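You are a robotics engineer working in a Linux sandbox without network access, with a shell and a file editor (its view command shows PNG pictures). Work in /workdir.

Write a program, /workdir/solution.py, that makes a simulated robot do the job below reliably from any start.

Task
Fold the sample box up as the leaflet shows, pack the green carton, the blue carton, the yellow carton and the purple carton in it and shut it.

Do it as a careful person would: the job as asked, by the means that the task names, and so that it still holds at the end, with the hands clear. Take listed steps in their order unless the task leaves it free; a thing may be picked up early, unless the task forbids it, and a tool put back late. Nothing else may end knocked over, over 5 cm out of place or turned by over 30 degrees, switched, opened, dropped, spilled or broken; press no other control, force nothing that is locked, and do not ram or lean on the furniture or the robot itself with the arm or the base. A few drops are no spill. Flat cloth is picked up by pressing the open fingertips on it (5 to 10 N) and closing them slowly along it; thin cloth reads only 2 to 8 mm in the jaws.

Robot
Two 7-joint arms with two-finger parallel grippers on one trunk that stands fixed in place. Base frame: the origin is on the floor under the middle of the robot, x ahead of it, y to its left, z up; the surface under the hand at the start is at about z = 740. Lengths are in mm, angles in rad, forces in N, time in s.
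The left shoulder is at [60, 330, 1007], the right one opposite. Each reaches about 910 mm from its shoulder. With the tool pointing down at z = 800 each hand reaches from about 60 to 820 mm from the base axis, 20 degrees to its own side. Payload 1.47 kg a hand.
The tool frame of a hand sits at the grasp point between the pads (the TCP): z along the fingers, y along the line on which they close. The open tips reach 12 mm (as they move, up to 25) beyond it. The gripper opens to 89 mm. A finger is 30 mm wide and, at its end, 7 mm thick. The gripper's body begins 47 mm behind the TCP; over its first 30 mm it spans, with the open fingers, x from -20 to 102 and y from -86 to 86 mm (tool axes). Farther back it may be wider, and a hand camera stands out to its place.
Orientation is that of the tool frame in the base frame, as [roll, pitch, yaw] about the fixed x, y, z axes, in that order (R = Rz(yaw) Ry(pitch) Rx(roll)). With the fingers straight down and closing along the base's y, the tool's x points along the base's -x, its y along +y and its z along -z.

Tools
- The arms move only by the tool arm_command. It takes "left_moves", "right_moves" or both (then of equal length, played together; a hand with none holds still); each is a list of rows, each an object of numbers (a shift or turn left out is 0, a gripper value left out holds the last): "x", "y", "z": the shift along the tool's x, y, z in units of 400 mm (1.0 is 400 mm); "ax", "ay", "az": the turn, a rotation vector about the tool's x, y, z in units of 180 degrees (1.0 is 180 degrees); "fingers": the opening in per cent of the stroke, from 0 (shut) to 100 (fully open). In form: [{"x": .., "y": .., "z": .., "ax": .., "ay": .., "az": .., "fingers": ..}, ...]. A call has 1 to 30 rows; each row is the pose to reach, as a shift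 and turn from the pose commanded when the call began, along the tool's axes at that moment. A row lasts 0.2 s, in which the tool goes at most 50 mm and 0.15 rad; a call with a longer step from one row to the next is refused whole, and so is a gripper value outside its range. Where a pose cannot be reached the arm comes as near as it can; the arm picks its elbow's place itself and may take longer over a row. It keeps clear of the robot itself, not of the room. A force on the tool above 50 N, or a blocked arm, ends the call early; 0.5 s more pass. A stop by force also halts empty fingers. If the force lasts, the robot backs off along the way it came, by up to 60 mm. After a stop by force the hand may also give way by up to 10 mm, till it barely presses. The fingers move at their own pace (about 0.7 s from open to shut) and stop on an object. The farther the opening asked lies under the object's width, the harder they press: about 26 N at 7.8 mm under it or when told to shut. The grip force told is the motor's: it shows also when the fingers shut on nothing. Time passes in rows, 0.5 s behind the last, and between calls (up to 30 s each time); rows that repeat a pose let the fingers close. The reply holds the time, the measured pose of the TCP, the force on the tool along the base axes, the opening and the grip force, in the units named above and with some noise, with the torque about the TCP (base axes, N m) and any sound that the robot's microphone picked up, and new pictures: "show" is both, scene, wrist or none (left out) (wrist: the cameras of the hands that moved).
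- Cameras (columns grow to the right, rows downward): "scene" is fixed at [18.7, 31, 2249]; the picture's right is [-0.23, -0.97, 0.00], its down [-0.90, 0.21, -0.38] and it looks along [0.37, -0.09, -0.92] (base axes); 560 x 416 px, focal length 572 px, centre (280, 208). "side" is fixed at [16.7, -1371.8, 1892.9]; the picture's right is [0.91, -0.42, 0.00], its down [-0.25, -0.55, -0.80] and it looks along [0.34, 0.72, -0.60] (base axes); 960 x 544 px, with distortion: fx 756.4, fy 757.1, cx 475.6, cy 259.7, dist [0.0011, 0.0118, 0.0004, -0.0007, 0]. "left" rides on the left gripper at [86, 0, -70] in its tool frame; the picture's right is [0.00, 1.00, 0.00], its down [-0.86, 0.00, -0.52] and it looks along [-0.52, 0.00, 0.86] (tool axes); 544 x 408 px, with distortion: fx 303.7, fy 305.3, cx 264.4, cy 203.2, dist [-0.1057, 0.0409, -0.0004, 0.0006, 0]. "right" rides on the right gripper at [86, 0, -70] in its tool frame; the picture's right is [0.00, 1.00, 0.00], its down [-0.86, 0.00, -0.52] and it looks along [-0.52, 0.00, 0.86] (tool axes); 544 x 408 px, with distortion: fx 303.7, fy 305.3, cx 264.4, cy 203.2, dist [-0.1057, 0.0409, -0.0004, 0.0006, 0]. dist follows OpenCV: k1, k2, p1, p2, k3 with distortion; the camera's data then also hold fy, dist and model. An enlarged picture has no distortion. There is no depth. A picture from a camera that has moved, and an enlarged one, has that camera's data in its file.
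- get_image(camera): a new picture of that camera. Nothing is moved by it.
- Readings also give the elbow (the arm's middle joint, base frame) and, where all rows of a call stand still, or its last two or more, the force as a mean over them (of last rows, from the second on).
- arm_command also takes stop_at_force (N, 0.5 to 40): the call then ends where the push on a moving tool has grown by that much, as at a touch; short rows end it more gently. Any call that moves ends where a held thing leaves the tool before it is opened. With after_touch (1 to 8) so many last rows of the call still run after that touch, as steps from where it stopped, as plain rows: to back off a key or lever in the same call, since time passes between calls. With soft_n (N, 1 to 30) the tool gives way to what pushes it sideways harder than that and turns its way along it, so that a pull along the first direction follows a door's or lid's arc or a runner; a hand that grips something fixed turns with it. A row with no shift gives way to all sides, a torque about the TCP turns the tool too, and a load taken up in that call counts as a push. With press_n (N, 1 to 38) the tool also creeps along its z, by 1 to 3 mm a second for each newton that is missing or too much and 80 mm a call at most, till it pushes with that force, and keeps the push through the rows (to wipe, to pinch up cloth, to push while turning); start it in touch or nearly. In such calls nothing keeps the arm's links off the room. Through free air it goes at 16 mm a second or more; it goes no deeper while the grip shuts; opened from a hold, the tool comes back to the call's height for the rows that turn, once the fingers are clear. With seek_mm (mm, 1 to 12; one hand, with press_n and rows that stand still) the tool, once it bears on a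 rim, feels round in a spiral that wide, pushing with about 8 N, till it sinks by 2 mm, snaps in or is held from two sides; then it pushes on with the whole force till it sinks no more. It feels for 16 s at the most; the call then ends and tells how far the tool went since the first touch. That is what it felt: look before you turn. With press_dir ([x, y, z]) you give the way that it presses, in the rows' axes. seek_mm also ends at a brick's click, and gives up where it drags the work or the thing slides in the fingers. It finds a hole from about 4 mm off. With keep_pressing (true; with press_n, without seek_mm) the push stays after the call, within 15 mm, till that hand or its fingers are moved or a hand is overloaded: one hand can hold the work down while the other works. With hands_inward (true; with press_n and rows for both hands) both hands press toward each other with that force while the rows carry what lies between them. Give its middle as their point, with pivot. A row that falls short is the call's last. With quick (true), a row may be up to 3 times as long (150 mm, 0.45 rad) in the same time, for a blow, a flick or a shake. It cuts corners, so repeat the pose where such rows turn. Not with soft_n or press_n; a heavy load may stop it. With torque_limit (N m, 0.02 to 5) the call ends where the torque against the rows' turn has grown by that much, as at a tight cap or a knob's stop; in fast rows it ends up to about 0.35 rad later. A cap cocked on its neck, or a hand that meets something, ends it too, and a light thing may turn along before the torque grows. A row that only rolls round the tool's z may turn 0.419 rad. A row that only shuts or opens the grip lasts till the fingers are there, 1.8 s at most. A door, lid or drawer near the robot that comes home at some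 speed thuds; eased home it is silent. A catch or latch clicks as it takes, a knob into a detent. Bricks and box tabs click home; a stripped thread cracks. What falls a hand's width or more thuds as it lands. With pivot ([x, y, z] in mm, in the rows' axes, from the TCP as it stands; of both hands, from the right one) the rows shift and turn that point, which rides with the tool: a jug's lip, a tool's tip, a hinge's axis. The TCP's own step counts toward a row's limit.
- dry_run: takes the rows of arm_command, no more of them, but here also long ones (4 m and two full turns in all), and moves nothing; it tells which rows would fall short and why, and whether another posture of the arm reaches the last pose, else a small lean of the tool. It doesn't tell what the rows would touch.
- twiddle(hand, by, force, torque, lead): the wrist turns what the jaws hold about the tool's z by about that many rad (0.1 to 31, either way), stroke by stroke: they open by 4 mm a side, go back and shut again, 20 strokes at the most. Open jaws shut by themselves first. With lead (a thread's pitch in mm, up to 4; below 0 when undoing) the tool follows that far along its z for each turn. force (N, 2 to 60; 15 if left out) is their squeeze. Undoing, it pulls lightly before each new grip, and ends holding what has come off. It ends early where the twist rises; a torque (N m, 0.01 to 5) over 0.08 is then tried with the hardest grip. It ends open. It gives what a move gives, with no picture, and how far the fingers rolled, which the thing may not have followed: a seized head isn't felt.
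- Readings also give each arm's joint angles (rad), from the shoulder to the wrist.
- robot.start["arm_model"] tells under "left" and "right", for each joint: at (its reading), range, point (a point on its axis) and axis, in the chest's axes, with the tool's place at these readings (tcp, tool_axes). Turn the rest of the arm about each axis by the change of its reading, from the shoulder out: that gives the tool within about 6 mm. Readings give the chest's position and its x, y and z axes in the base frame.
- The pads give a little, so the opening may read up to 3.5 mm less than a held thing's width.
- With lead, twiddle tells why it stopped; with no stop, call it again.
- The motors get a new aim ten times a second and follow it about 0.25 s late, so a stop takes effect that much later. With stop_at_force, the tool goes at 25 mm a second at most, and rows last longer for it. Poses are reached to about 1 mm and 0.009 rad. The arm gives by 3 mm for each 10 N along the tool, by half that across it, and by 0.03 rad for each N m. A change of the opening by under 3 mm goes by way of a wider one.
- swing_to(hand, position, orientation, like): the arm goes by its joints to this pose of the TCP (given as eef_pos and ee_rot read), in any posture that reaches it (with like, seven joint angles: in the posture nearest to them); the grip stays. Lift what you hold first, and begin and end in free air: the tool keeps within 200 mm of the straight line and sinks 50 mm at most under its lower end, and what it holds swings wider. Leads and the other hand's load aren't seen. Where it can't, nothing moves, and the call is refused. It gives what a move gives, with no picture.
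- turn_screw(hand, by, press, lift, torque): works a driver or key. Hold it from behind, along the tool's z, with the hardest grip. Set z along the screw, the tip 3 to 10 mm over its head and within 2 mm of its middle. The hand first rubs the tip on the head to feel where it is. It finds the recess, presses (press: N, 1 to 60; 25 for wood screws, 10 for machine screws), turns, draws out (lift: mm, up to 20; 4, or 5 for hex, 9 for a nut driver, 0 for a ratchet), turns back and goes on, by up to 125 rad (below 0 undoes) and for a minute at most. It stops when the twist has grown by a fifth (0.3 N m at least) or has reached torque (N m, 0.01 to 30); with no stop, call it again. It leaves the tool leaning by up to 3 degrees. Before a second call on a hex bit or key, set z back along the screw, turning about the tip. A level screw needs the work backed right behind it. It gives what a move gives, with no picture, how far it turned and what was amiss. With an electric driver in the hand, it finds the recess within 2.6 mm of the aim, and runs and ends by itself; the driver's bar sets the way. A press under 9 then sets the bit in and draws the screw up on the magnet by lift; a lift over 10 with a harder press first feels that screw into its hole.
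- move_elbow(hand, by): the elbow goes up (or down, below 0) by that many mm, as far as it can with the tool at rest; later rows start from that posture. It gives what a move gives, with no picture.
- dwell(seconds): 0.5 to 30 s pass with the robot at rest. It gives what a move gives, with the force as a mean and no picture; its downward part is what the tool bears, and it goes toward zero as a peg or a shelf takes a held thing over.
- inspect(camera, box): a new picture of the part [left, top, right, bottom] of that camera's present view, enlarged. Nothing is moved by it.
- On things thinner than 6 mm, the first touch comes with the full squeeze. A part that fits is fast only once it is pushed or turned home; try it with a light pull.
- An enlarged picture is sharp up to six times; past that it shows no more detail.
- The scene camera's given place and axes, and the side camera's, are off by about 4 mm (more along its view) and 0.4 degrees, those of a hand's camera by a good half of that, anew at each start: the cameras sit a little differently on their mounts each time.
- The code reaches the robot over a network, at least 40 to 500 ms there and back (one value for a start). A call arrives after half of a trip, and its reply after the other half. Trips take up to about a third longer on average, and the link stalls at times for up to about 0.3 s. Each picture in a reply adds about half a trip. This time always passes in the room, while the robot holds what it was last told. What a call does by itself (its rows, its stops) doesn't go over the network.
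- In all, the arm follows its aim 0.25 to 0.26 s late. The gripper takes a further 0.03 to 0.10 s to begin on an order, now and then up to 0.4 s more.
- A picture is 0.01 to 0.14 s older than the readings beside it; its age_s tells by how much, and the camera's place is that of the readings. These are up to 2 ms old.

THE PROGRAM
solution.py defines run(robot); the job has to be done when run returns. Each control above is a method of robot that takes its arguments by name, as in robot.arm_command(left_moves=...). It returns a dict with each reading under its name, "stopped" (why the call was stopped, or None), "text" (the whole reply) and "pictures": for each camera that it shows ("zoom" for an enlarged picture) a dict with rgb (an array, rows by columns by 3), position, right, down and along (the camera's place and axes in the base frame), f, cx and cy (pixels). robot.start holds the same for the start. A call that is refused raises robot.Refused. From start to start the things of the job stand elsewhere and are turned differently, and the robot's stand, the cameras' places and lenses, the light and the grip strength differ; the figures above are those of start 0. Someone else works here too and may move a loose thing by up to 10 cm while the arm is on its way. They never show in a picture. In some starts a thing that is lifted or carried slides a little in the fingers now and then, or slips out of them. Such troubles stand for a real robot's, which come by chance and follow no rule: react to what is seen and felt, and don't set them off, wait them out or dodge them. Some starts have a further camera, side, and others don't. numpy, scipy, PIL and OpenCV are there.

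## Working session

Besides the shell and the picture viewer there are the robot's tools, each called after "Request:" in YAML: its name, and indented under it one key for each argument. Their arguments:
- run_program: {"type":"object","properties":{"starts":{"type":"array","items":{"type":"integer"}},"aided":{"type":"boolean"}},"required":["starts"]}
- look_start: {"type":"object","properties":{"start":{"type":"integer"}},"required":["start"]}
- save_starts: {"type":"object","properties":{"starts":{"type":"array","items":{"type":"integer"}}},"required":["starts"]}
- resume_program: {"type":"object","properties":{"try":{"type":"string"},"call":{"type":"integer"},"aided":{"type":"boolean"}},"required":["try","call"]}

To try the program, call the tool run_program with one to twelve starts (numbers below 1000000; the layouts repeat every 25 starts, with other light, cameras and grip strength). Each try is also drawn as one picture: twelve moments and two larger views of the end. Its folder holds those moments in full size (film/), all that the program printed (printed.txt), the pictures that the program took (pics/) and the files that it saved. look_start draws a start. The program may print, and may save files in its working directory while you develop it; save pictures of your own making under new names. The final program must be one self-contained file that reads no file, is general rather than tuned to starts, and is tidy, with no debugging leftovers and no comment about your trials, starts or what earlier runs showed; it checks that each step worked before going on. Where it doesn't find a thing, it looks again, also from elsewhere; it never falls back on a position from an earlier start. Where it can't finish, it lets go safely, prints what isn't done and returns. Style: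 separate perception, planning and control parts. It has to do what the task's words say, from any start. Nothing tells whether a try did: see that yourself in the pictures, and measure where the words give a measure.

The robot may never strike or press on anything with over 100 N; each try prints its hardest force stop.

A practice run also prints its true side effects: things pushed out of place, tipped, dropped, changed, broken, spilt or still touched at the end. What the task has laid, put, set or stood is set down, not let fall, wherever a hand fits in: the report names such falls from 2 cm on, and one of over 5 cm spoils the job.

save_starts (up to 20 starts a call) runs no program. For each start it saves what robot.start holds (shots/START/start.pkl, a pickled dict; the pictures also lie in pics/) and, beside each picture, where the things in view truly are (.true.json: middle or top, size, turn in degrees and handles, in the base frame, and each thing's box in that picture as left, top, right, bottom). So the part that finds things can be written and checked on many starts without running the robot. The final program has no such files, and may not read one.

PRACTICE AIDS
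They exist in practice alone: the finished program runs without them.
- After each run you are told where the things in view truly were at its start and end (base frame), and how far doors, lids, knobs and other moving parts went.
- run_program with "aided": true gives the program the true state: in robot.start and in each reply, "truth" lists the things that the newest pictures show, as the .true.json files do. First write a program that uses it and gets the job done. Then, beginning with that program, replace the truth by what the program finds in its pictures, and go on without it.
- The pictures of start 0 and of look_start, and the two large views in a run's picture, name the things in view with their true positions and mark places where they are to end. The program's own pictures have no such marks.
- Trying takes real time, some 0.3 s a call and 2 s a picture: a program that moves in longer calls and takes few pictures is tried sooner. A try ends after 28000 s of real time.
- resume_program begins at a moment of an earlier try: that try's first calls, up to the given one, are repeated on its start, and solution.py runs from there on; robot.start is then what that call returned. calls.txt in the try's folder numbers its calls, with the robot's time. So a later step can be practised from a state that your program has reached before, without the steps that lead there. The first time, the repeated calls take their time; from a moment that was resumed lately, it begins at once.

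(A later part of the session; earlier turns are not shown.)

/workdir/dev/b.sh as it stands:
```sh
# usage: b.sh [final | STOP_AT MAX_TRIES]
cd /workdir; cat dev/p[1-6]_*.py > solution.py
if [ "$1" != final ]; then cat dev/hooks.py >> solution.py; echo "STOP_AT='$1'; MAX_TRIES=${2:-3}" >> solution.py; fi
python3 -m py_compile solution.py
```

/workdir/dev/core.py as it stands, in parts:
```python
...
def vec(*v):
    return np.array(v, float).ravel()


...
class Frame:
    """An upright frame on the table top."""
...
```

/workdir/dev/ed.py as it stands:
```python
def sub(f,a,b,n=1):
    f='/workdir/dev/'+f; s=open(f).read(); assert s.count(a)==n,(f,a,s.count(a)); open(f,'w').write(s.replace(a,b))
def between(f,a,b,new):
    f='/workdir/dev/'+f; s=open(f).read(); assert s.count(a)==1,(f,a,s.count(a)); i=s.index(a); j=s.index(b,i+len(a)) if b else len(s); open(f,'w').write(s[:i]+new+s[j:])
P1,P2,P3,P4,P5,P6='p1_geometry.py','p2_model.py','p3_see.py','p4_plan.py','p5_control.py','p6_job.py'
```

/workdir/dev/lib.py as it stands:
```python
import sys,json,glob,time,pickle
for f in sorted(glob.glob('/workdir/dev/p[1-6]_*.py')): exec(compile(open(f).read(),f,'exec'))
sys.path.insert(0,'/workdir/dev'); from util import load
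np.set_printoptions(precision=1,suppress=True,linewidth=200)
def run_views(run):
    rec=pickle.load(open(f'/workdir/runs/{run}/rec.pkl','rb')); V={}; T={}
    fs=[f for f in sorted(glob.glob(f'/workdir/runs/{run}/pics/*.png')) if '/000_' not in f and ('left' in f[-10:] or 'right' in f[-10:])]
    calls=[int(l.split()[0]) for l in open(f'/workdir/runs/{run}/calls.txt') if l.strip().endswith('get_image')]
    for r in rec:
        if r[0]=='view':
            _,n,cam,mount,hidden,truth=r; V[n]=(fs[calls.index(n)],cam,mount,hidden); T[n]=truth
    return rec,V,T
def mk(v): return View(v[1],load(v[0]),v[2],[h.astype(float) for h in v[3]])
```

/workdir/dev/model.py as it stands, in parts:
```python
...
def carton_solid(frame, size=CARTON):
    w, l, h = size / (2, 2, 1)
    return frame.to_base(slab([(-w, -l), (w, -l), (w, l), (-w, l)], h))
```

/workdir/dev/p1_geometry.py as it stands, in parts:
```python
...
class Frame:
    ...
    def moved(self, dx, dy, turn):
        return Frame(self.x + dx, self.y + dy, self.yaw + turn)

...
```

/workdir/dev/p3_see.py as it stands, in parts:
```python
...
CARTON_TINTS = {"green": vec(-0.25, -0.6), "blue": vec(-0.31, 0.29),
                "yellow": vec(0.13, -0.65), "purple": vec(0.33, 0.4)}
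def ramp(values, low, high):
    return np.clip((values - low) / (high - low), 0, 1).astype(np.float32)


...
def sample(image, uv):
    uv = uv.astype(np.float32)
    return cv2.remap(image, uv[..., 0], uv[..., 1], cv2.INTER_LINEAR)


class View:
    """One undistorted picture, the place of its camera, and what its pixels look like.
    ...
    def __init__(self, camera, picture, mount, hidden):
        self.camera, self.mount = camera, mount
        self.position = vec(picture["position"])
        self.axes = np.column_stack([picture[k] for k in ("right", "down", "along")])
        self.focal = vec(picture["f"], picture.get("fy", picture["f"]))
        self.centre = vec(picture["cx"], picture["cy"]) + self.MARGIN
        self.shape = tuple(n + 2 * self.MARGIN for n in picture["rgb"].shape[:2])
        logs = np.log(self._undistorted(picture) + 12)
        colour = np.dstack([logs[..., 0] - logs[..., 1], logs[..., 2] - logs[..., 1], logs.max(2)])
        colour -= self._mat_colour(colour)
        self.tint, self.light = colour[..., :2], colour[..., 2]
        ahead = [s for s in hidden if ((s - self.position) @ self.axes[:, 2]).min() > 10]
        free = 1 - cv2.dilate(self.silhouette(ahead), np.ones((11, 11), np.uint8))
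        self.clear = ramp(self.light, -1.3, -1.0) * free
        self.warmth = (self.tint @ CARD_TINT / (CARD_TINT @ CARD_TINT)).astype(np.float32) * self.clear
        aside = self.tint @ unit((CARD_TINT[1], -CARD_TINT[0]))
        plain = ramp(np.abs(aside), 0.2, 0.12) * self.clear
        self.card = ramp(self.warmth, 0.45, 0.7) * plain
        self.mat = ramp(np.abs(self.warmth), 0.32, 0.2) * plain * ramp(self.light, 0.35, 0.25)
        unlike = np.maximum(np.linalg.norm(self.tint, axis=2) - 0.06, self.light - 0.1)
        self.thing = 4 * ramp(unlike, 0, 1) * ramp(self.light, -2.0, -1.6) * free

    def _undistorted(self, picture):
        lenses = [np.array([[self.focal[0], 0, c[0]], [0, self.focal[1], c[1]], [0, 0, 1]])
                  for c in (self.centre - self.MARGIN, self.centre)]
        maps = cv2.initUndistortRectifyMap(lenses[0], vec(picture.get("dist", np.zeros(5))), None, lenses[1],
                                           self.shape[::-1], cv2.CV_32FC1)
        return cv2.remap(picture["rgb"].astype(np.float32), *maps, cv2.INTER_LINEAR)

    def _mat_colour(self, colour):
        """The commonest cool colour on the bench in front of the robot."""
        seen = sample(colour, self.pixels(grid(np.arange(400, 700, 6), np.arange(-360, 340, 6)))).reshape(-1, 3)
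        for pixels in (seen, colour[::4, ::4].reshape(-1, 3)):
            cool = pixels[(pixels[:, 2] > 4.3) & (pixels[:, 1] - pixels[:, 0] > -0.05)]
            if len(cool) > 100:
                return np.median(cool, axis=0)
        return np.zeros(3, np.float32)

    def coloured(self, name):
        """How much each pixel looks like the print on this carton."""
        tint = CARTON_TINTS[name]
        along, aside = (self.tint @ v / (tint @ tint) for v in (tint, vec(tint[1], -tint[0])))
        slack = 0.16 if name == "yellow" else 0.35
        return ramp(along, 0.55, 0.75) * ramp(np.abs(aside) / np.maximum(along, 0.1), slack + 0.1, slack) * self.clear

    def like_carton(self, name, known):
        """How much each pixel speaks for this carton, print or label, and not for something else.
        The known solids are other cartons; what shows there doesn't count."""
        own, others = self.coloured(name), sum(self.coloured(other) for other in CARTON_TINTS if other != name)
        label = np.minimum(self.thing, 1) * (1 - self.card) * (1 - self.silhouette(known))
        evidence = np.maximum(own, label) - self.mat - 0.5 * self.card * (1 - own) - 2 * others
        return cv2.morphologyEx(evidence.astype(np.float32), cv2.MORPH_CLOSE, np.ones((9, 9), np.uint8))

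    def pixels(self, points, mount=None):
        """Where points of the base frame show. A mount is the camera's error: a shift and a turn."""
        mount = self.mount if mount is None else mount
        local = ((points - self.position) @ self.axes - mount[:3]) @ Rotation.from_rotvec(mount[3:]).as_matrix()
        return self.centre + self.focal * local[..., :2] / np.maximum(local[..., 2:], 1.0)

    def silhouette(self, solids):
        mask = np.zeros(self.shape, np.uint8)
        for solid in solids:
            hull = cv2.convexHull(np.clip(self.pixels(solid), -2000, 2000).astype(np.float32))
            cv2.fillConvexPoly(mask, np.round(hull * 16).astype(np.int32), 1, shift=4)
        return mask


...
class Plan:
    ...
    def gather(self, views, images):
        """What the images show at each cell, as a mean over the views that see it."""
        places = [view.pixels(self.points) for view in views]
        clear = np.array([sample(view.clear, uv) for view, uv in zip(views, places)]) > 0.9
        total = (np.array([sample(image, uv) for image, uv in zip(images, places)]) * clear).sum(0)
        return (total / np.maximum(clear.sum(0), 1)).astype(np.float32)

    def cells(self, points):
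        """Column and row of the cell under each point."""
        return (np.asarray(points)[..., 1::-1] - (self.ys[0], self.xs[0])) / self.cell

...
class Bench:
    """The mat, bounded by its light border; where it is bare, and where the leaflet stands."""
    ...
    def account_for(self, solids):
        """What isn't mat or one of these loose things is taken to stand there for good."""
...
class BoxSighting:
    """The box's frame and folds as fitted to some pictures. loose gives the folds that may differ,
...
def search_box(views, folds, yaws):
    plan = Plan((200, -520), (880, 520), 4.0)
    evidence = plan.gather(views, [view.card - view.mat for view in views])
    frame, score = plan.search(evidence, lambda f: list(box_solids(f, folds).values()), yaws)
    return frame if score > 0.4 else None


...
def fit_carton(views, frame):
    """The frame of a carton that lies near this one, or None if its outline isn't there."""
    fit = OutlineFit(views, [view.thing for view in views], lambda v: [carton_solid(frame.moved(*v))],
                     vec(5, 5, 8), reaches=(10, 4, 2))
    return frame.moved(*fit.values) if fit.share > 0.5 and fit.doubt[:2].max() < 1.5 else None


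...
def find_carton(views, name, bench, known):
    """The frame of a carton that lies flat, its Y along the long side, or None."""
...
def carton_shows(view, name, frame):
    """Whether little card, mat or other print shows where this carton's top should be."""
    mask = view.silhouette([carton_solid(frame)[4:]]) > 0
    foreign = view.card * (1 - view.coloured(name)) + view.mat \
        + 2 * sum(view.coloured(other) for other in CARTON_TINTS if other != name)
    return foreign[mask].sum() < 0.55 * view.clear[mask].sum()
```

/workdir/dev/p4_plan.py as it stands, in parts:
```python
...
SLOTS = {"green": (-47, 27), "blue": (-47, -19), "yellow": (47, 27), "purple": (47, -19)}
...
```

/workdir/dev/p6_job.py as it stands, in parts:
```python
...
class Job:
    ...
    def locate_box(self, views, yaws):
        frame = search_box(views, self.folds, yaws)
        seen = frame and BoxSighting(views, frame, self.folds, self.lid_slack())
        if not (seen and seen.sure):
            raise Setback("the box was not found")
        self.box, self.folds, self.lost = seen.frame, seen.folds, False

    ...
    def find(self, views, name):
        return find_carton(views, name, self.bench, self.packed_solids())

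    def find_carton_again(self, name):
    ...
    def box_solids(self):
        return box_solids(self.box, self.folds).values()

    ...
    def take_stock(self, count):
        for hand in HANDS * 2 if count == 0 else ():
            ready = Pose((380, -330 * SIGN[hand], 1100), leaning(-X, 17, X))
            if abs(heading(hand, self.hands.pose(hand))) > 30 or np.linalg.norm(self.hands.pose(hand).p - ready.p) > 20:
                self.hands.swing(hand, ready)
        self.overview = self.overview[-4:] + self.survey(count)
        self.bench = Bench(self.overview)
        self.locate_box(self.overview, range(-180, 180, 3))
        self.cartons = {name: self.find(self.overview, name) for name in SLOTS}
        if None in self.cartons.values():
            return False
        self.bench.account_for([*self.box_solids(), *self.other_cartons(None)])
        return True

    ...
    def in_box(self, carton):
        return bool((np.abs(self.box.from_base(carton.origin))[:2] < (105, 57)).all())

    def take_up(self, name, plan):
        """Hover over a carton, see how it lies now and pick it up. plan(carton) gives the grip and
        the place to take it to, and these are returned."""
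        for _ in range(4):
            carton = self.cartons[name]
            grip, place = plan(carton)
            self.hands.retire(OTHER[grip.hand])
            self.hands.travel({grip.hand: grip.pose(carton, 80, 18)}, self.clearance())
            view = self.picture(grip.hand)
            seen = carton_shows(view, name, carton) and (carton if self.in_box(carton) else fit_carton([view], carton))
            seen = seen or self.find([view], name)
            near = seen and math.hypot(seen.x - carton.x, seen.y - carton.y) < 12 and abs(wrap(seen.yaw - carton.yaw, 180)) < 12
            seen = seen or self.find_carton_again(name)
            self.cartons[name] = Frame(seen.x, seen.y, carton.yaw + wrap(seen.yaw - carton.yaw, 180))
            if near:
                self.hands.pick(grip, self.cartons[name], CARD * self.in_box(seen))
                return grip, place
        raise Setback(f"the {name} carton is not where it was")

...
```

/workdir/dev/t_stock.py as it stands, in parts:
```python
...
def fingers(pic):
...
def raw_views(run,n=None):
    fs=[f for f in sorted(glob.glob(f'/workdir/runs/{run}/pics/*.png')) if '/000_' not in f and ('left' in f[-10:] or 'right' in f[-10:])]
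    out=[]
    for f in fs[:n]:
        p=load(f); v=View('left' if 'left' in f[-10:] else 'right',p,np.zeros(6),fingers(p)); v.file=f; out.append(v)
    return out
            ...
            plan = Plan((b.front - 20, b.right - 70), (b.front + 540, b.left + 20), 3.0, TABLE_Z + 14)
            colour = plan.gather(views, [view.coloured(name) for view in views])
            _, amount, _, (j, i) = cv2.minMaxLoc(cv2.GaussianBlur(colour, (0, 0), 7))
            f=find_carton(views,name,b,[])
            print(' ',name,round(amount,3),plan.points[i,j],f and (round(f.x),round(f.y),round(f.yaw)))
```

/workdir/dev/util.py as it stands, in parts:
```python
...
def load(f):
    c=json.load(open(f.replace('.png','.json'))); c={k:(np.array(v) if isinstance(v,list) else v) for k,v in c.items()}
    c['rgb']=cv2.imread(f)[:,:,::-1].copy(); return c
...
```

View /tmp/m.png

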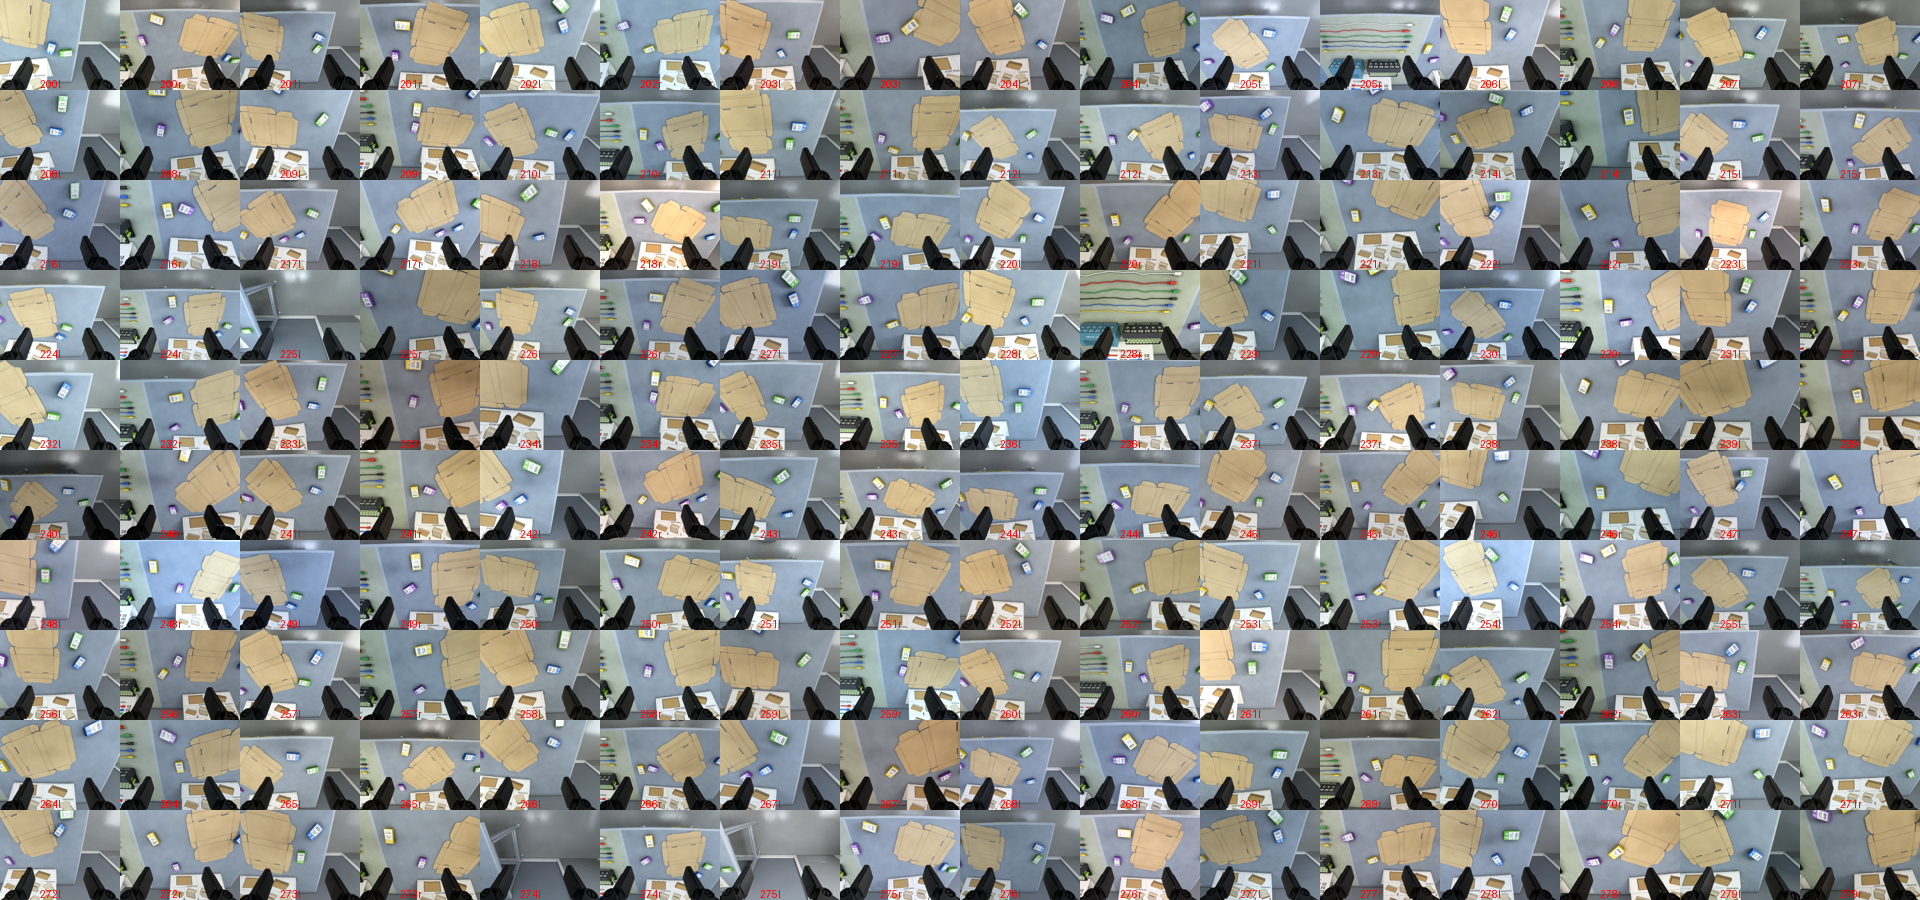

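```bash
cd /workdir; cat > dev/t_col.py <<'E'
import sys; sys.argv=['x']
__name__='m'
exec(open('/workdir/dev/t_stock.py').read())
def shot(i,c):
    p=load(f'/workdir/shots/{i}/pics/000_{c}.png'); v=View(c,p,np.zeros(6),fingers(p)); v.rgb=v._undistorted(p)
    T={}
    for k in ('scene','side','left','right'):
        try: t=json.load(open(f'/workdir/shots/{i}/pics/000_{k}.true.json'))
        except Exception: continue
        t=t if isinstance(t,list) else t.get('things',t)
        for e in t: T[e['name']]=e
    return v,T
E
head -c 600 shots/218/pics/000_right.true.json
```

```text
{"time_s": 0.0, "things": [{"name": "sample box", "centre": [596.0, -17.0, 742.0], "size": [213.0, 118.0, 3.0], "yaw": 156.0, "tilt": 0, "foot_top_z": [740.0, 743.0], "box": [316, 142, 450, 271]}, {"name": "green carton", "centre": [435.0, 176.0, 750.0], "size": [40.0, 70.0, 21.0], "yaw": -142.0, "tilt": 0, "foot_top_z": [740.0, 761.0], "box": [504, 97, 546, 149]}, {"name": "sample box inside", "top": [596.0, -19.0, 743.0], "size": [186.0, 81.0], "yaw": 156.0}, {"name": "blue carton", "centre": [686.0, 222.0, 750.0], "size": [40.0, 70.0, 21.0], "yaw": -162.0, "tilt": 0, "foot_top_z": [740.0, 7
```

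```bash
cd /workdir; cat > /tmp/v4.py <<'E'
exec(open('/workdir/dev/t_col.py').read())
np.set_printoptions(precision=2,suppress=True,linewidth=200)
R=[]
for i in range(200,280):
    for c in ('left','right'):
        v,T=shot(i,c)
        if 'sample box' not in T: continue
        b=T['sample box']; f=Frame(*b['centre'][:2],b['yaw'])
        card=cv2.erode(v.silhouette(box_solids(f,{}).values()),np.ones((9,9),np.uint8))*(v.clear>0.9)>0
        ring=(cv2.dilate(v.silhouette(box_solids(f,{}).values()),np.ones((41,41),np.uint8))>cv2.dilate(v.silhouette(box_solids(f,{}).values()),np.ones((13,13),np.uint8)))&(v.clear>0.9)
        if card.sum()<500: continue
        m,k=np.median(v.rgb[ring],axis=0),np.median(v.rgb[card],axis=0)
        R.append((i,c[0],m,k,np.log((m[2]+12)/(m[0]+12)),np.log((k[2]+12)/(k[0]+12)),v.mat[ring].mean(),v.card[card].mean()))
def show(t,key,n=7):
    print(t)
    for r in sorted(R,key=key)[:n]: print(' ',r[0],r[1],r[2],r[3],np.array(r[4:]))
show('bright',lambda r:-r[2].max()); show('dark',lambda r:r[2].max()); show('warm',lambda r:r[4]); show('cool card',lambda r:-r[5]); show('low mat',lambda r:r[6]); show('low card',lambda r:r[7])
E
python3 /tmp/v4.py
```

```text
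bright
  254 l [172.   203.12 238.62] [236.77 230.73 200.63] [ 0.31 -0.16  0.9   1.  ]
  248 r [162.15 195.73 237.56] [233.45 231.28 207.46] [ 0.36 -0.11  0.93  1.  ]
  205 l [158.78 179.14 207.81] [228.34 212.36 180.88] [ 0.25 -0.22  0.9   1.  ]
  236 l [143.95 171.87 199.81] [204.41 199.23 169.4 ] [ 0.31 -0.18  0.99  1.  ]
  200 l [157.26 180.72 197.81] [226.55 214.56 168.75] [ 0.21 -0.28  0.97  1.  ]
  224 l [160.   180.92 196.85] [224.89 210.1  168.51] [ 0.19 -0.27  0.9   1.  ]
  242 l [152.66 172.91 194.66] [219.79 204.37 164.74] [ 0.23 -0.27  0.99  1.  ]
dark
  240 l [102.38 112.98 125.41] [154.49 139.41 109.41] [ 0.18 -0.32  0.95  1.  ]
  233 r [118.35 120.06 126.43] [156.   126.77  90.84] [ 0.06 -0.49  1.    1.  ]
  267 r [126.1  128.12 134.  ] [180.73 149.84 108.6 ] [ 0.06 -0.47  0.95  1.  ]
  225 r [109.63 123.71 136.05] [162.7  146.49 112.09] [ 0.2  -0.34  0.92  1.  ]
  277 l [105.03 119.96 136.09] [154.9  142.95 112.43] [ 0.24 -0.29  0.95  1.  ]
  214 r [103.42 122.97 136.88] [144.36 138.62 106.97] [ 0.25 -0.27  1.    0.99]
  214 l [111.54 126.71 137.07] [163.04 148.17 111.93] [ 0.19 -0.35  0.89  1.  ]
warm
  218 r [186.82 184.93 187.86] [254.66 219.12 157.44] [ 0.01 -0.45  0.95  1.  ]
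  223 l [173.62 173.72 182.82] [254.24 213.86 160.75] [ 0.05 -0.43  0.93  1.  ]
  267 r [126.1  128.12 134.  ] [180.73 149.84 108.6 ] [ 0.06 -0.47  0.95  1.  ]
  233 r [118.35 120.06 126.43] [156.   126.77  90.84] [ 0.06 -0.49  1.    1.  ]
  252 l [148.24 153.44 158.49] [207.03 177.97 130.47] [ 0.06 -0.43  0.97  1.  ]
  200 r [151.05 158.97 164.5 ] [215.85 186.28 138.44] [ 0.08 -0.42  0.95  1.  ]
  220 r [133.   139.   145.08] [194.81 165.92 120.55] [ 0.08 -0.44  0.96  1.  ]
cool card
  248 r [162.15 195.73 237.56] [233.45 231.28 207.46] [ 0.36 -0.11  0.93  1.  ]
  254 l [172.   203.12 238.62] [236.77 230.73 200.63] [ 0.31 -0.16  0.9   1.  ]
  249 l [124.12 146.29 179.94] [182.06 172.91 152.25] [ 0.34 -0.17  0.87  1.  ]
  230 l [115.   139.14 169.03] [175.   168.56 144.75] [ 0.35 -0.18  0.88  1.  ]
  236 l [143.95 171.87 199.81] [204.41 199.23 169.4 ] [ 0.31 -0.18  0.99  1.  ]
  216 l [119.46 137.   164.81] [177.53 164.5  141.03] [ 0.3  -0.21  0.99  1.  ]
  202 r [141.15 166.84 189.03] [199.5  194.72 158.19] [ 0.27 -0.22  0.97  1.  ]
low mat
  234 l [127.07 140.97 158.  ] [185.47 169.05 134.31] [ 0.2  -0.3   0.59  1.  ]
  232 r [135.53 154.97 170.47] [193.69 183.88 150.95] [ 0.21 -0.23  0.65  1.  ]
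  207 r [126.04 139.75 148.  ] [182.44 165.3  124.28] [ 0.15 -0.36  0.68  1.  ]
  207 l [145.31 159.05 163.75] [206.72 185.08 134.7 ] [ 0.11 -0.4   0.68  1.  ]
  257 l [141.09 156.44 171.12] [207.56 184.09 140.15] [ 0.18 -0.37  0.72  1.  ]
  259 r [136.16 159.34 180.62] [191.88 184.7  150.33] [ 0.26 -0.23  0.73  1.  ]
  234 r [134.9  149.91 167.03] [195.69 177.77 139.2 ] [ 0.2  -0.32  0.76  1.  ]
low card
  203 r [133. 142. 153.] [184.84 162.79 123.58] [ 0.13 -0.37  0.88  0.98]
  278 r [153.   163.29 176.26] [214.09 185.02 138.25] [ 0.13 -0.41  0.92  0.99]
  253 r [144.59 161.39 177.97] [200.19 183.3  145.82] [ 0.19 -0.3   0.94  0.99]
  228 l [156.97 175.06 188.13] [223.56 203.42 154.02] [ 0.17 -0.35  0.95  0.99]
  253 l [147.84 166.67 185.38] [211.18 194.87 156.06] [ 0.21 -0.28  0.9   0.99]
  203 l [149.2  154.94 163.86] [205.23 174.21 129.04] [ 0.09 -0.43  0.93  0.99]
  222 r [113.32 129.27 147.95] [166.19 153.44 123.38] [ 0.24 -0.27  1.    0.99]
```

```bash
cd /workdir; cat > /tmp/v5.py <<'E'
exec(open('/workdir/dev/t_col.py').read())
import multiprocessing as mp
np.set_printoptions(precision=2,suppress=True,linewidth=200)
def one(i):
    out=[]
    for c in ('left','right'):
        v,T=shot(i,c)
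        for name in SLOTS:
            t=T.get(name+' carton')
            if not t: continue
            f=Frame(*t['centre'][:2],t['yaw']); m=cv2.dilate(v.silhouette([carton_solid(f)]),np.ones((15,15),np.uint8))>0
            uv=v.pixels(carton_solid(f))
            if uv.min()<35 or (uv.max(0)>vec(*v.shape[::-1])-35).any() or v.clear[m].mean()<0.93: continue
            g=fit_carton([v],f.moved(2,-2,3)); top=v.silhouette([carton_solid(f)[4:]])>0
            foreign = v.card * (1 - v.coloured(name)) + v.mat + 2 * sum(v.coloured(o) for o in CARTON_TINTS if o != name)
            s=v.silhouette([carton_solid(f)])>0
            out.append((i,c[0],name,foreign[top].mean(),v.like_carton(name,[])[s].mean(),v.coloured(name)[s].mean(),g and math.hypot(g.x-f.x,g.y-f.y)))
    return out
R=sum(mp.Pool(4).map(one,range(200,280)),[])
print(len(R),'nofit',[(r[0],r[1],r[2]) for r in R if r[6] is None],'err',np.percentile([r[6] for r in R if r[6]],(50,95,100)))
for t,key in (('foreign',lambda r:-r[3]),('like',lambda r:r[4]),('colour',lambda r:r[5])):
    print(t); [print(' ',*r[:3],np.array(r[3:6])) for r in sorted(R,key=key)[:7]]
E
python3 /tmp/v5.py
mkdir -p dev/old66; cp dev/p[1-6]_*.py dev/old66/
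python3 - <<'E'
exec(open('/workdir/dev/ed.py').read())
sub(P3,"""        logs = np.log(self._undistorted(picture) + 12)
""","""        rgb = self._undistorted(picture)
        logs, burnt = np.log(rgb + 12), ramp(rgb[..., 1:].min(2), 244, 252)
""")
sub(P3,"self.tint, self.light = colour[..., :2], colour[..., 2]\n","self.tint, self.light = colour[..., :2], colour[..., 2] + burnt * np.maximum(0.4 - colour[..., 2], 0)\n")
sub(P3,"plain = ramp(np.abs(aside), 0.2, 0.12) * self.clear\n","plain = ramp(np.abs(aside), 0.2, 0.12) * self.clear * (1 - burnt)\n")
E
python3 /tmp/v5.py
```

```text
Traceback (most recent call last):
  File "/tmp/v5.py", line 19, in <module>
    R=sum(mp.Pool(4).map(one,range(200,280)),[])
          ~~~~~~~~~~~~~~^^^^^^^^^^^^^^^^^^^^
_pickle.PicklingError: Can't pickle <function one at 0x7f87c04937e0>: import of module 'm' failed
Traceback (most recent call last):
  File "/tmp/v5.py", line 19, in <module>
    R=sum(mp.Pool(4).map(one,range(200,280)),[])
          ~~~~~~~~~~~~~~^^^^^^^^^^^^^^^^^^^^
_pickle.PicklingError: Can't pickle <function one at 0x7fbab13937e0>: import of module 'm' failed
```

```bash
cd /workdir; echo "__name__='__main__'" >> dev/t_col.py; cp dev/p3_see.py /tmp/p3new.py; cp dev/old66/p3_see.py dev/p3_see.py; python3 /tmp/v5.py; cp /tmp/p3new.py dev/p3_see.py; echo NEW; python3 /tmp/v5.py
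```

```text
274 nofit [] err [2.79 6.08 8.59]
foreign
  223 l purple [0.66 0.38 0.42]
  223 l blue [0.63 0.32 0.35]
  248 r yellow [0.53 0.53 0.33]
  218 r yellow [0.5  0.48 0.14]
  224 r yellow [0.49 0.51 0.13]
  206 l blue [0.49 0.42 0.34]
  207 r yellow [0.47 0.77 0.3 ]
like
  223 l blue [0.63 0.32 0.35]
  238 l blue [0.41 0.36 0.27]
  223 l purple [0.66 0.38 0.42]
  206 l blue [0.49 0.42 0.34]
  218 r yellow [0.5  0.48 0.14]
  275 r yellow [0.4  0.48 0.21]
  206 l green [0.28 0.49 0.27]
colour
  263 r purple [0.19 0.66 0.09]
  254 r yellow [0.32 0.56 0.12]
  254 r purple [0.24 0.52 0.13]
  224 r yellow [0.49 0.51 0.13]
  218 r yellow [0.5  0.48 0.14]
  252 r purple [0.19 0.87 0.16]
  264 r purple [0.14 0.84 0.17]
NEW
274 nofit [] err [2.8  6.08 8.59]
foreign
  224 r yellow [0.49 0.53 0.13]
  207 r yellow [0.47 0.77 0.3 ]
  260 r yellow [0.45 0.84 0.3 ]
  202 r yellow [0.42 0.86 0.42]
  275 r blue [0.41 0.84 0.38]
  238 l blue [0.41 0.36 0.27]
  212 r yellow [0.4  0.75 0.28]
like
  238 l blue [0.41 0.36 0.27]
  224 r yellow [0.49 0.53 0.13]
  275 r yellow [0.4  0.57 0.21]
  212 l blue [0.38 0.6  0.4 ]
  212 r purple [0.23 0.61 0.38]
  215 r purple [0.18 0.61 0.45]
  216 l blue [0.16 0.62 0.25]
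colour
  263 r purple [0.19 0.66 0.09]
  254 r yellow [0.32 0.68 0.12]
  254 r purple [0.24 0.69 0.13]
  224 r yellow [0.49 0.53 0.13]
  218 r yellow [0.25 0.91 0.14]
  252 r purple [0.19 0.87 0.16]
  264 r purple [0.14 0.84 0.17]
```

```bash
cd /workdir; python3 - <<'E'
exec(open('/workdir/dev/ed.py').read())
sub(P3,"""    colour = plan.gather(views, [view.coloured(name) for view in views])
    _, amount""","""    colour = plan.gather(views, [view.coloured(name) for view in views])
    colour[sample(bench.tall, bench.plan.cells(plan.points)) > 0] = 0
    _, amount""")
sub(P3,"""            cool = pixels[(pixels[:, 2] > 4.3) & (pixels[:, 1] - pixels[:, 0] > -0.05)]
            if len(cool) > 100:
                return np.median(cool, axis=0)
""","""            coolness = np.where(pixels[:, 2] > 4.3, pixels[:, 1] - pixels[:, 0], -1)
            if (coolness > -0.05).sum() > 100:
                return np.median(pixels[coolness > min(np.median(coolness[coolness > -0.05]) - 0.1, -0.05)], axis=0)
""")
sub(P6,"""        self.locate_box(self.overview, range(-180, 180, 3))
""","""        self.locate_box(self.overview, range(-180, 180, 3))
        self.bench.account_for(self.box_solids())
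""")
sub(P6,"""        for _ in range(4):
            carton = self.cartons[name]
            grip, place = plan(carton)""","""        surveyed = False
        for _ in range(4):
            carton = self.cartons[name]
            grip, place = plan(carton)""")
sub(P6,"""            seen = carton_shows(view, name, carton) and (carton if self.in_box(carton) else fit_carton([view], carton))
            seen = seen or self.find([view], name)
""","""            known = surveyed or self.in_box(carton)
            seen = carton_shows(view, name, carton) and (carton if known else fit_carton([view], carton))
            seen = seen or self.find([view], name)
""")
sub(P6,"""            seen = seen or self.find_carton_again(name)
            self.cartons[name] = Frame(seen.x, seen.y, carton.yaw""","""            seen, surveyed = seen or self.find_carton_again(name), not seen
            self.cartons[name] = Frame(seen.x, seen.y, carton.yaw""")
E
cat > /tmp/v6.py <<'E'
exec(open('/workdir/dev/t_col.py').read())
from PIL import Image
ims=[]
for r in sorted(glob.glob('/workdir/runs/065*')):
    r=r.split('/')[-1]; views=raw_views(r,4); b=Bench(views); f=search_box(views,{},range(-180,180,3)); s=BoxSighting(views,f,{},{})
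    b.account_for(box_solids(s.frame,{}).values()); ims.append(b.tall[::-2,::-2]*200+b.mat[::-2,::-2]*55)
    print(r,round(b.front),b.left,b.right,b.back,s.sure,[(lambda f:f and (round(f.x),round(f.y),round(f.yaw)))(find_carton(views,n,b,[])) for n in SLOTS])
Image.fromarray(np.vstack([np.hstack(ims[k:k+4]) for k in (0,4,8)]).astype(np.uint8)).save('/tmp/m.png')
E
python3 /tmp/v6.py
```

```text
065_start100 350 336.0 -476.0 784.0 True [(720, 270, 5), (688, 182, 74), (400, -327, 161), (533, -449, 94)]
065_start101 353 440.0 -378.0 820.0 True [(594, 364, 60), (504, 363, 157), (446, -197, 174), (639, -272, 80)]
065_start102 250 386.0 -420.0 716.0 True [(354, 225, 140), (450, 253, 116), (603, -253, 23), (436, -397, 16)]
065_start103 301 439.0 -372.0 758.0 True [(475, 304, 0), (613, 239, 120), (588, -170, 45), (645, -291, 10)]
065_start104 247 442.0 -367.0 698.0 True [(352, 212, 135), (562, 359, 146), (315, -155, 25), (351, -278, 161)]
065_start105 399 441.0 -364.0 852.0 True [(773, 255, 48), (489, 218, 172), (613, -330, 87), (717, -237, 11)]
065_start106 305 440.0 -374.0 768.0 True [(385, 224, 70), (498, 258, 60), (572, -291, 52), (481, -191, 61)]
065_start107 401 436.0 -374.0 852.0 True [(636, 251, 167), (477, 307, 61), (490, -198, 12), (728, -213, 39)]
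065_start108 299 489.0 -322.0 736.0 True [(403, 368, 85), (548, 335, 168), (349, -159, 178), (545, -170, 77)]
065_start109 252 438.0 -372.0 694.0 True [(464, 306, 56), (301, 87, 61), (404, -207, 85), (511, -220, 71)]
065_start110 350 441.0 -374.0 812.0 True [(562, 210, 160), (579, 325, 62), (536, -315, 80), (626, -210, 115)]
065_start111 298 442.0 -373.0 746.0 True [(608, 273, 91), (500, 308, -2), (678, -219, 156), (584, -295, 71)]
```

View /tmp/m.png

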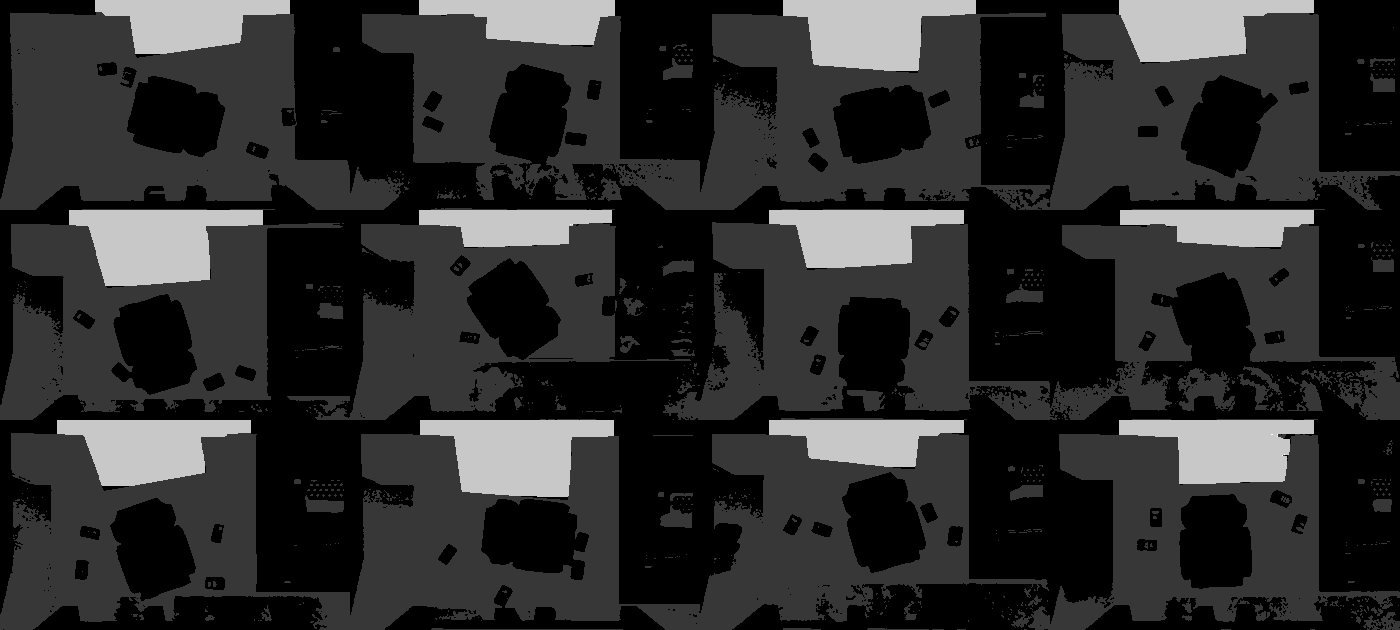

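```bash
cd /workdir; sh dev/b.sh '' 8
```

```text
(no output)
```

Request:
run_program:
  starts: [105,218,223,248,254,233,267,240,205,206]
  aided: true

```text
start 105: the program ran to its end; ended at 925 s after 458 calls; force stops 1, the hardest at 50 N; side effects: none; picture: runs/070_start105/film.png
truly, at the start (base frame, mm): sample box middle [640.0, 69.0, 742.0], turned 125.0 degrees; green carton middle [774.0, 256.0, 750.0], turned -131.0 degrees; sample box inside top [639.0, 68.0, 743.0], turned 125.0 degrees; blue carton middle [490.0, 219.0, 750.0], turned -8.0 degrees; yellow carton middle [615.0, -331.0, 750.0], turned 86.0 degrees; purple carton middle [719.0, -234.0, 750.0], turned 11.0 degrees; sample box left lid wing middle [582.0, -111.0, 742.0], turned to 0.0 degrees (shut 90.0, open 0.0); sample box right back ear middle [507.0, 128.0, 742.0], turned to 0.0 degrees (shut 90.0, open 0.0); sample box right lid wing middle [451.0, 78.0, 742.0], turned to 0.0 degrees (shut 90.0, open 0.0); sample box right side middle [569.0, 171.0, 742.0], turned to -0.0 degrees (shut 90.0, open 0.0); sample box lid flap middle [463.0, -54.0, 742.0], turned to -0.0 degrees (shut 90.0, open 0.0); sample box left back ear middle [648.0, -76.0, 742.0], turned to 0.0 degrees (shut 90.0, open 0.0); sample box lid middle [518.0, -15.0, 742.0], turned to 0.0 degrees (shut 90.0, open 0.0); green plug middle [527.0, -482.0, 746.0], turned 177.0 degrees; black plug middle [564.0, -482.0, 746.0], turned 177.0 degrees; sample box right front ear middle [633.0, 215.0, 742.0], turned to -0.0 degrees (shut 90.0, open 0.0)
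truly, at the end (base frame, mm): sample box middle [471.0, -18.0, 741.0], turned -97.0 degrees; green carton middle [503.0, 25.0, 753.0], turned 173.0 degrees; sample box inside top [472.0, -18.0, 743.0], turned -97.0 degrees; blue carton middle [455.0, 32.0, 753.0], turned 173.0 degrees; yellow carton middle [491.0, -70.0, 753.0], turned -6.0 degrees; purple carton middle [446.0, -65.0, 753.0], turned -6.0 degrees; green plug middle [527.0, -482.0, 746.0], turned 177.0 degrees; white plug middle [453.0, -494.0, 746.0], turned 177.0 degrees; black plug middle [564.0, -482.0, 746.0], turned 177.0 degrees; red plug middle [490.0, -506.0, 746.0], turned 177.0 degrees; sample box right side middle [458.0, -124.0, 759.0], turned to 91.0 degrees (shut 90.0, open 0.0); sample box right lid wing middle [463.0, -118.0, 763.0], turned to 101.2 degrees (shut 90.0, open 0.0); blue plug middle [601.0, -494.0, 746.0], turned 177.0 degrees; sample box right back ear middle [515.0, -110.0, 758.0], turned to 90.3 degrees (shut 90.0, open 0.0); sample box left side middle [484.0, 87.0, 759.0], turned to 91.0 degrees (shut 90.0, open 0.0); yellow plug middle [638.0, -506.0, 746.0], turned 177.0 degrees
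truly, parts that move: sample box left lid wing turns from 90 (shut) to 0 (open) degrees: 0 at the start, 0 to 167.8 on the way, 98.8 at the end; sample box right back ear turns from 90 (shut) to 0 (open) degrees: 0 at the start, -73.5 to 170.6 on the way, 90.3 at the end; sample box right lid wing turns from 90 (shut) to 0 (open) degrees: 0 at the start, 0 to 171.6 on the way, 101.2 at the end; sample box right side turns from 90 (shut) to 0 (open) degrees: -0 at the start, -0 to 158.8 on the way, 91 at the end; sample box lid flap turns from 90 (shut) to 0 (open) degrees: -0 at the start, -0.5 to 114.9 on the way, 84.6 at the end; sample box left back ear turns from 90 (shut) to 0 (open) degrees: 0 at the start, -75.2 to 169 on the way, 89.2 at the end; sample box lid turns from 90 (shut) to 0 (open) degrees: 0 at the start, -1.4 to 94.5 on the way, 94.5 at the end; sample box right front ear turns from 90 (shut) to 0 (open) degrees: -0 at the start, -73.6 to 172 on the way, 89.4 at the end
retry fold_ears left 1 t 247.0
retry fold_ears left 2 t 308.8
 setback stopped in row 23 (right hand): the force on the tool passed its limit at 50 N (the readings are from after the stop); the commanded pose is now the measured one
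retry fold_ears left 3 t 378.2
retry fold_back  1 t 548.2
retry fold_back  2 t 578.5
The box is folded, packed and shut.

start 218: the program ran to its end; ended at 729 s after 349 calls; force stops 1, the hardest at 50 N; side effects: none; picture: runs/070_start218/film.png
truly, at the start (base frame, mm): sample box middle [596.0, -17.0, 742.0], turned 156.0 degrees; green carton middle [435.0, 176.0, 750.0], turned -142.0 degrees; sample box inside top [596.0, -19.0, 743.0], turned 156.0 degrees; blue carton middle [686.0, 222.0, 750.0], turned -162.0 degrees; yellow carton middle [435.0, -269.0, 750.0], turned 127.0 degrees; purple carton middle [534.0, -332.0, 750.0], turned 180.0 degrees; sample box right front ear middle [515.0, 104.0, 742.0], turned to -0.0 degrees (shut 90.0, open 0.0); sample box right side middle [483.0, 34.0, 742.0], turned to -0.0 degrees (shut 90.0, open 0.0); sample box inner wall middle [645.0, 90.0, 742.0], turned to 0.0 degrees (shut 90.0, open 0.0); sample box wall top middle [636.0, 72.0, 742.0], turned to 0.0 degrees (shut 90.0, open 0.0); sample box front wall middle [628.0, 53.0, 742.0], turned to -0.0 degrees (shut 90.0, open 0.0); sample box lid flap middle [508.0, -214.0, 742.0], turned to -0.0 degrees (shut 90.0, open 0.0); sample box right lid wing middle [430.0, -108.0, 742.0], turned to 0.0 degrees (shut 90.0, open 0.0); sample box lid middle [535.0, -153.0, 742.0], turned to 0.0 degrees (shut 90.0, open 0.0); sample box right back ear middle [452.0, -36.0, 742.0], turned to 0.0 degrees (shut 90.0, open 0.0); sample box back wall middle [565.0, -87.0, 742.0], turned to -0.0 degrees (shut 90.0, open 0.0)
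truly, at the end (base frame, mm): sample box middle [438.0, -23.0, 741.0], turned -92.0 degrees; green carton middle [465.0, 23.0, 753.0], turned 178.0 degrees; sample box inside top [440.0, -23.0, 743.0], turned -92.0 degrees; blue carton middle [420.0, 25.0, 753.0], turned 178.0 degrees; yellow carton middle [462.0, -73.0, 753.0], turned -2.0 degrees; purple carton middle [419.0, -70.0, 753.0], turned 179.0 degrees; sample box right side middle [434.0, -129.0, 759.0], turned to 90.3 degrees (shut 90.0, open 0.0); sample box right lid wing middle [439.0, -122.0, 765.0], turned to 100.5 degrees (shut 90.0, open 0.0); sample box right back ear middle [490.0, -111.0, 759.0], turned to 90.6 degrees (shut 90.0, open 0.0); sample box right front ear middle [379.0, -106.0, 759.0], turned to 89.4 degrees (shut 90.0, open 0.0); sample box left side middle [442.0, 84.0, 759.0], turned to 90.1 degrees (shut 90.0, open 0.0); sample box left lid wing middle [446.0, 77.0, 765.0], turned to 101.2 degrees (shut 90.0, open 0.0); green plug middle [477.0, -582.0, 746.0], turned 177.0 degrees; black plug middle [514.0, -582.0, 746.0], turned 177.0 degrees; sample box left back ear middle [497.0, 62.0, 759.0], turned to 89.2 degrees (shut 90.0, open 0.0); blue plug middle [551.0, -594.0, 746.0], turned 177.0 degrees
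truly, parts that move: sample box right front ear turns from 90 (shut) to 0 (open) degrees: -0 at the start, -74.7 to 172 on the way, 89.4 at the end; sample box right side turns from 90 (shut) to 0 (open) degrees: -0 at the start, -0 to 159.1 on the way, 90.3 at the end; sample box inner wall turns from 90 (shut) to 0 (open) degrees: 0 at the start, -0.4 to 111 on the way, 91.3 at the end; sample box wall top turns from 90 (shut) to 0 (open) degrees: 0 at the start, -0.1 to 98.5 on the way, 87.5 at the end; sample box front wall turns from 90 (shut) to 0 (open) degrees: -0 at the start, -0 to 91.9 on the way, 89.1 at the end; sample box lid flap turns from 90 (shut) to 0 (open) degrees: -0 at the start, -9.4 to 110.2 on the way, 85.6 at the end; sample box right lid wing turns from 90 (shut) to 0 (open) degrees: 0 at the start, 0 to 170.6 on the way, 100.5 at the end; sample box lid turns from 90 (shut) to 0 (open) degrees: 0 at the start, -0.1 to 93.2 on the way, 93.2 at the end
 setback stopped in row 11 (right hand): the force on the tool passed its limit at 50 N (the readings are from after the stop); the commanded pose is now the measured one
retry fold_side left 1 t 208.1
The box is folded, packed and shut.

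start 223: the program ran to its end; ended at 875 s after 424 calls; force stops 0; side effects: none; picture: runs/070_start223/film.png
truly, at the start (base frame, mm): sample box middle [597.0, 49.0, 742.0], turned 76.0 degrees; green carton middle [606.0, 242.0, 750.0], turned -95.0 degrees; sample box inside top [596.0, 50.0, 743.0], turned 76.0 degrees; blue carton middle [465.0, 304.0, 750.0], turned -130.0 degrees; yellow carton middle [448.0, -344.0, 750.0], turned -95.0 degrees; purple carton middle [609.0, -181.0, 750.0], turned 75.0 degrees; sample box left back ear middle [494.0, -52.0, 742.0], turned to 0.0 degrees (shut 90.0, open 0.0); sample box lid flap middle [388.0, 102.0, 742.0], turned to -0.0 degrees (shut 90.0, open 0.0); sample box left lid wing middle [424.0, -25.0, 742.0], turned to 0.0 degrees (shut 90.0, open 0.0); sample box lid middle [454.0, 85.0, 742.0], turned to 0.0 degrees (shut 90.0, open 0.0); sample box left side middle [567.0, -71.0, 742.0], turned to -0.0 degrees (shut 90.0, open 0.0); sample box right lid wing middle [479.0, 197.0, 742.0], turned to 0.0 degrees (shut 90.0, open 0.0); sample box back wall middle [523.0, 68.0, 742.0], turned to -0.0 degrees (shut 90.0, open 0.0); sample box left front ear middle [642.0, -89.0, 742.0], turned to -0.0 degrees (shut 90.0, open 0.0); sample box right back ear middle [554.0, 188.0, 742.0], turned to 0.0 degrees (shut 90.0, open 0.0); sample box right side middle [628.0, 170.0, 742.0], turned to -0.0 degrees (shut 90.0, open 0.0)
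truly, at the end (base frame, mm): sample box middle [400.0, -20.0, 741.0], turned -93.0 degrees; green carton middle [428.0, 28.0, 753.0], turned 177.0 degrees; sample box inside top [402.0, -20.0, 743.0], turned -93.0 degrees; blue carton middle [382.0, 29.0, 753.0], turned 177.0 degrees; yellow carton middle [423.0, -69.0, 753.0], turned 178.0 degrees; purple carton middle [378.0, -66.0, 753.0], turned -2.0 degrees; black plug middle [464.0, -532.0, 746.0], turned 177.0 degrees; sample box right lid wing middle [400.0, -120.0, 767.0], turned to 99.6 degrees (shut 90.0, open 0.0); sample box right side middle [395.0, -126.0, 759.0], turned to 90.5 degrees (shut 90.0, open 0.0); sample box right back ear middle [451.0, -109.0, 759.0], turned to 91.2 degrees (shut 90.0, open 0.0); green plug middle [427.0, -532.0, 746.0], turned 177.0 degrees; blue plug middle [501.0, -544.0, 746.0], turned 177.0 degrees; yellow plug middle [538.0, -556.0, 746.0], turned 177.0 degrees; sample box left lid wing middle [410.0, 80.0, 767.0], turned to 99.3 degrees (shut 90.0, open 0.0); sample box left side middle [405.0, 86.0, 759.0], turned to 90.2 degrees (shut 90.0, open 0.0); red plug middle [390.0, -556.0, 746.0], turned 177.0 degrees
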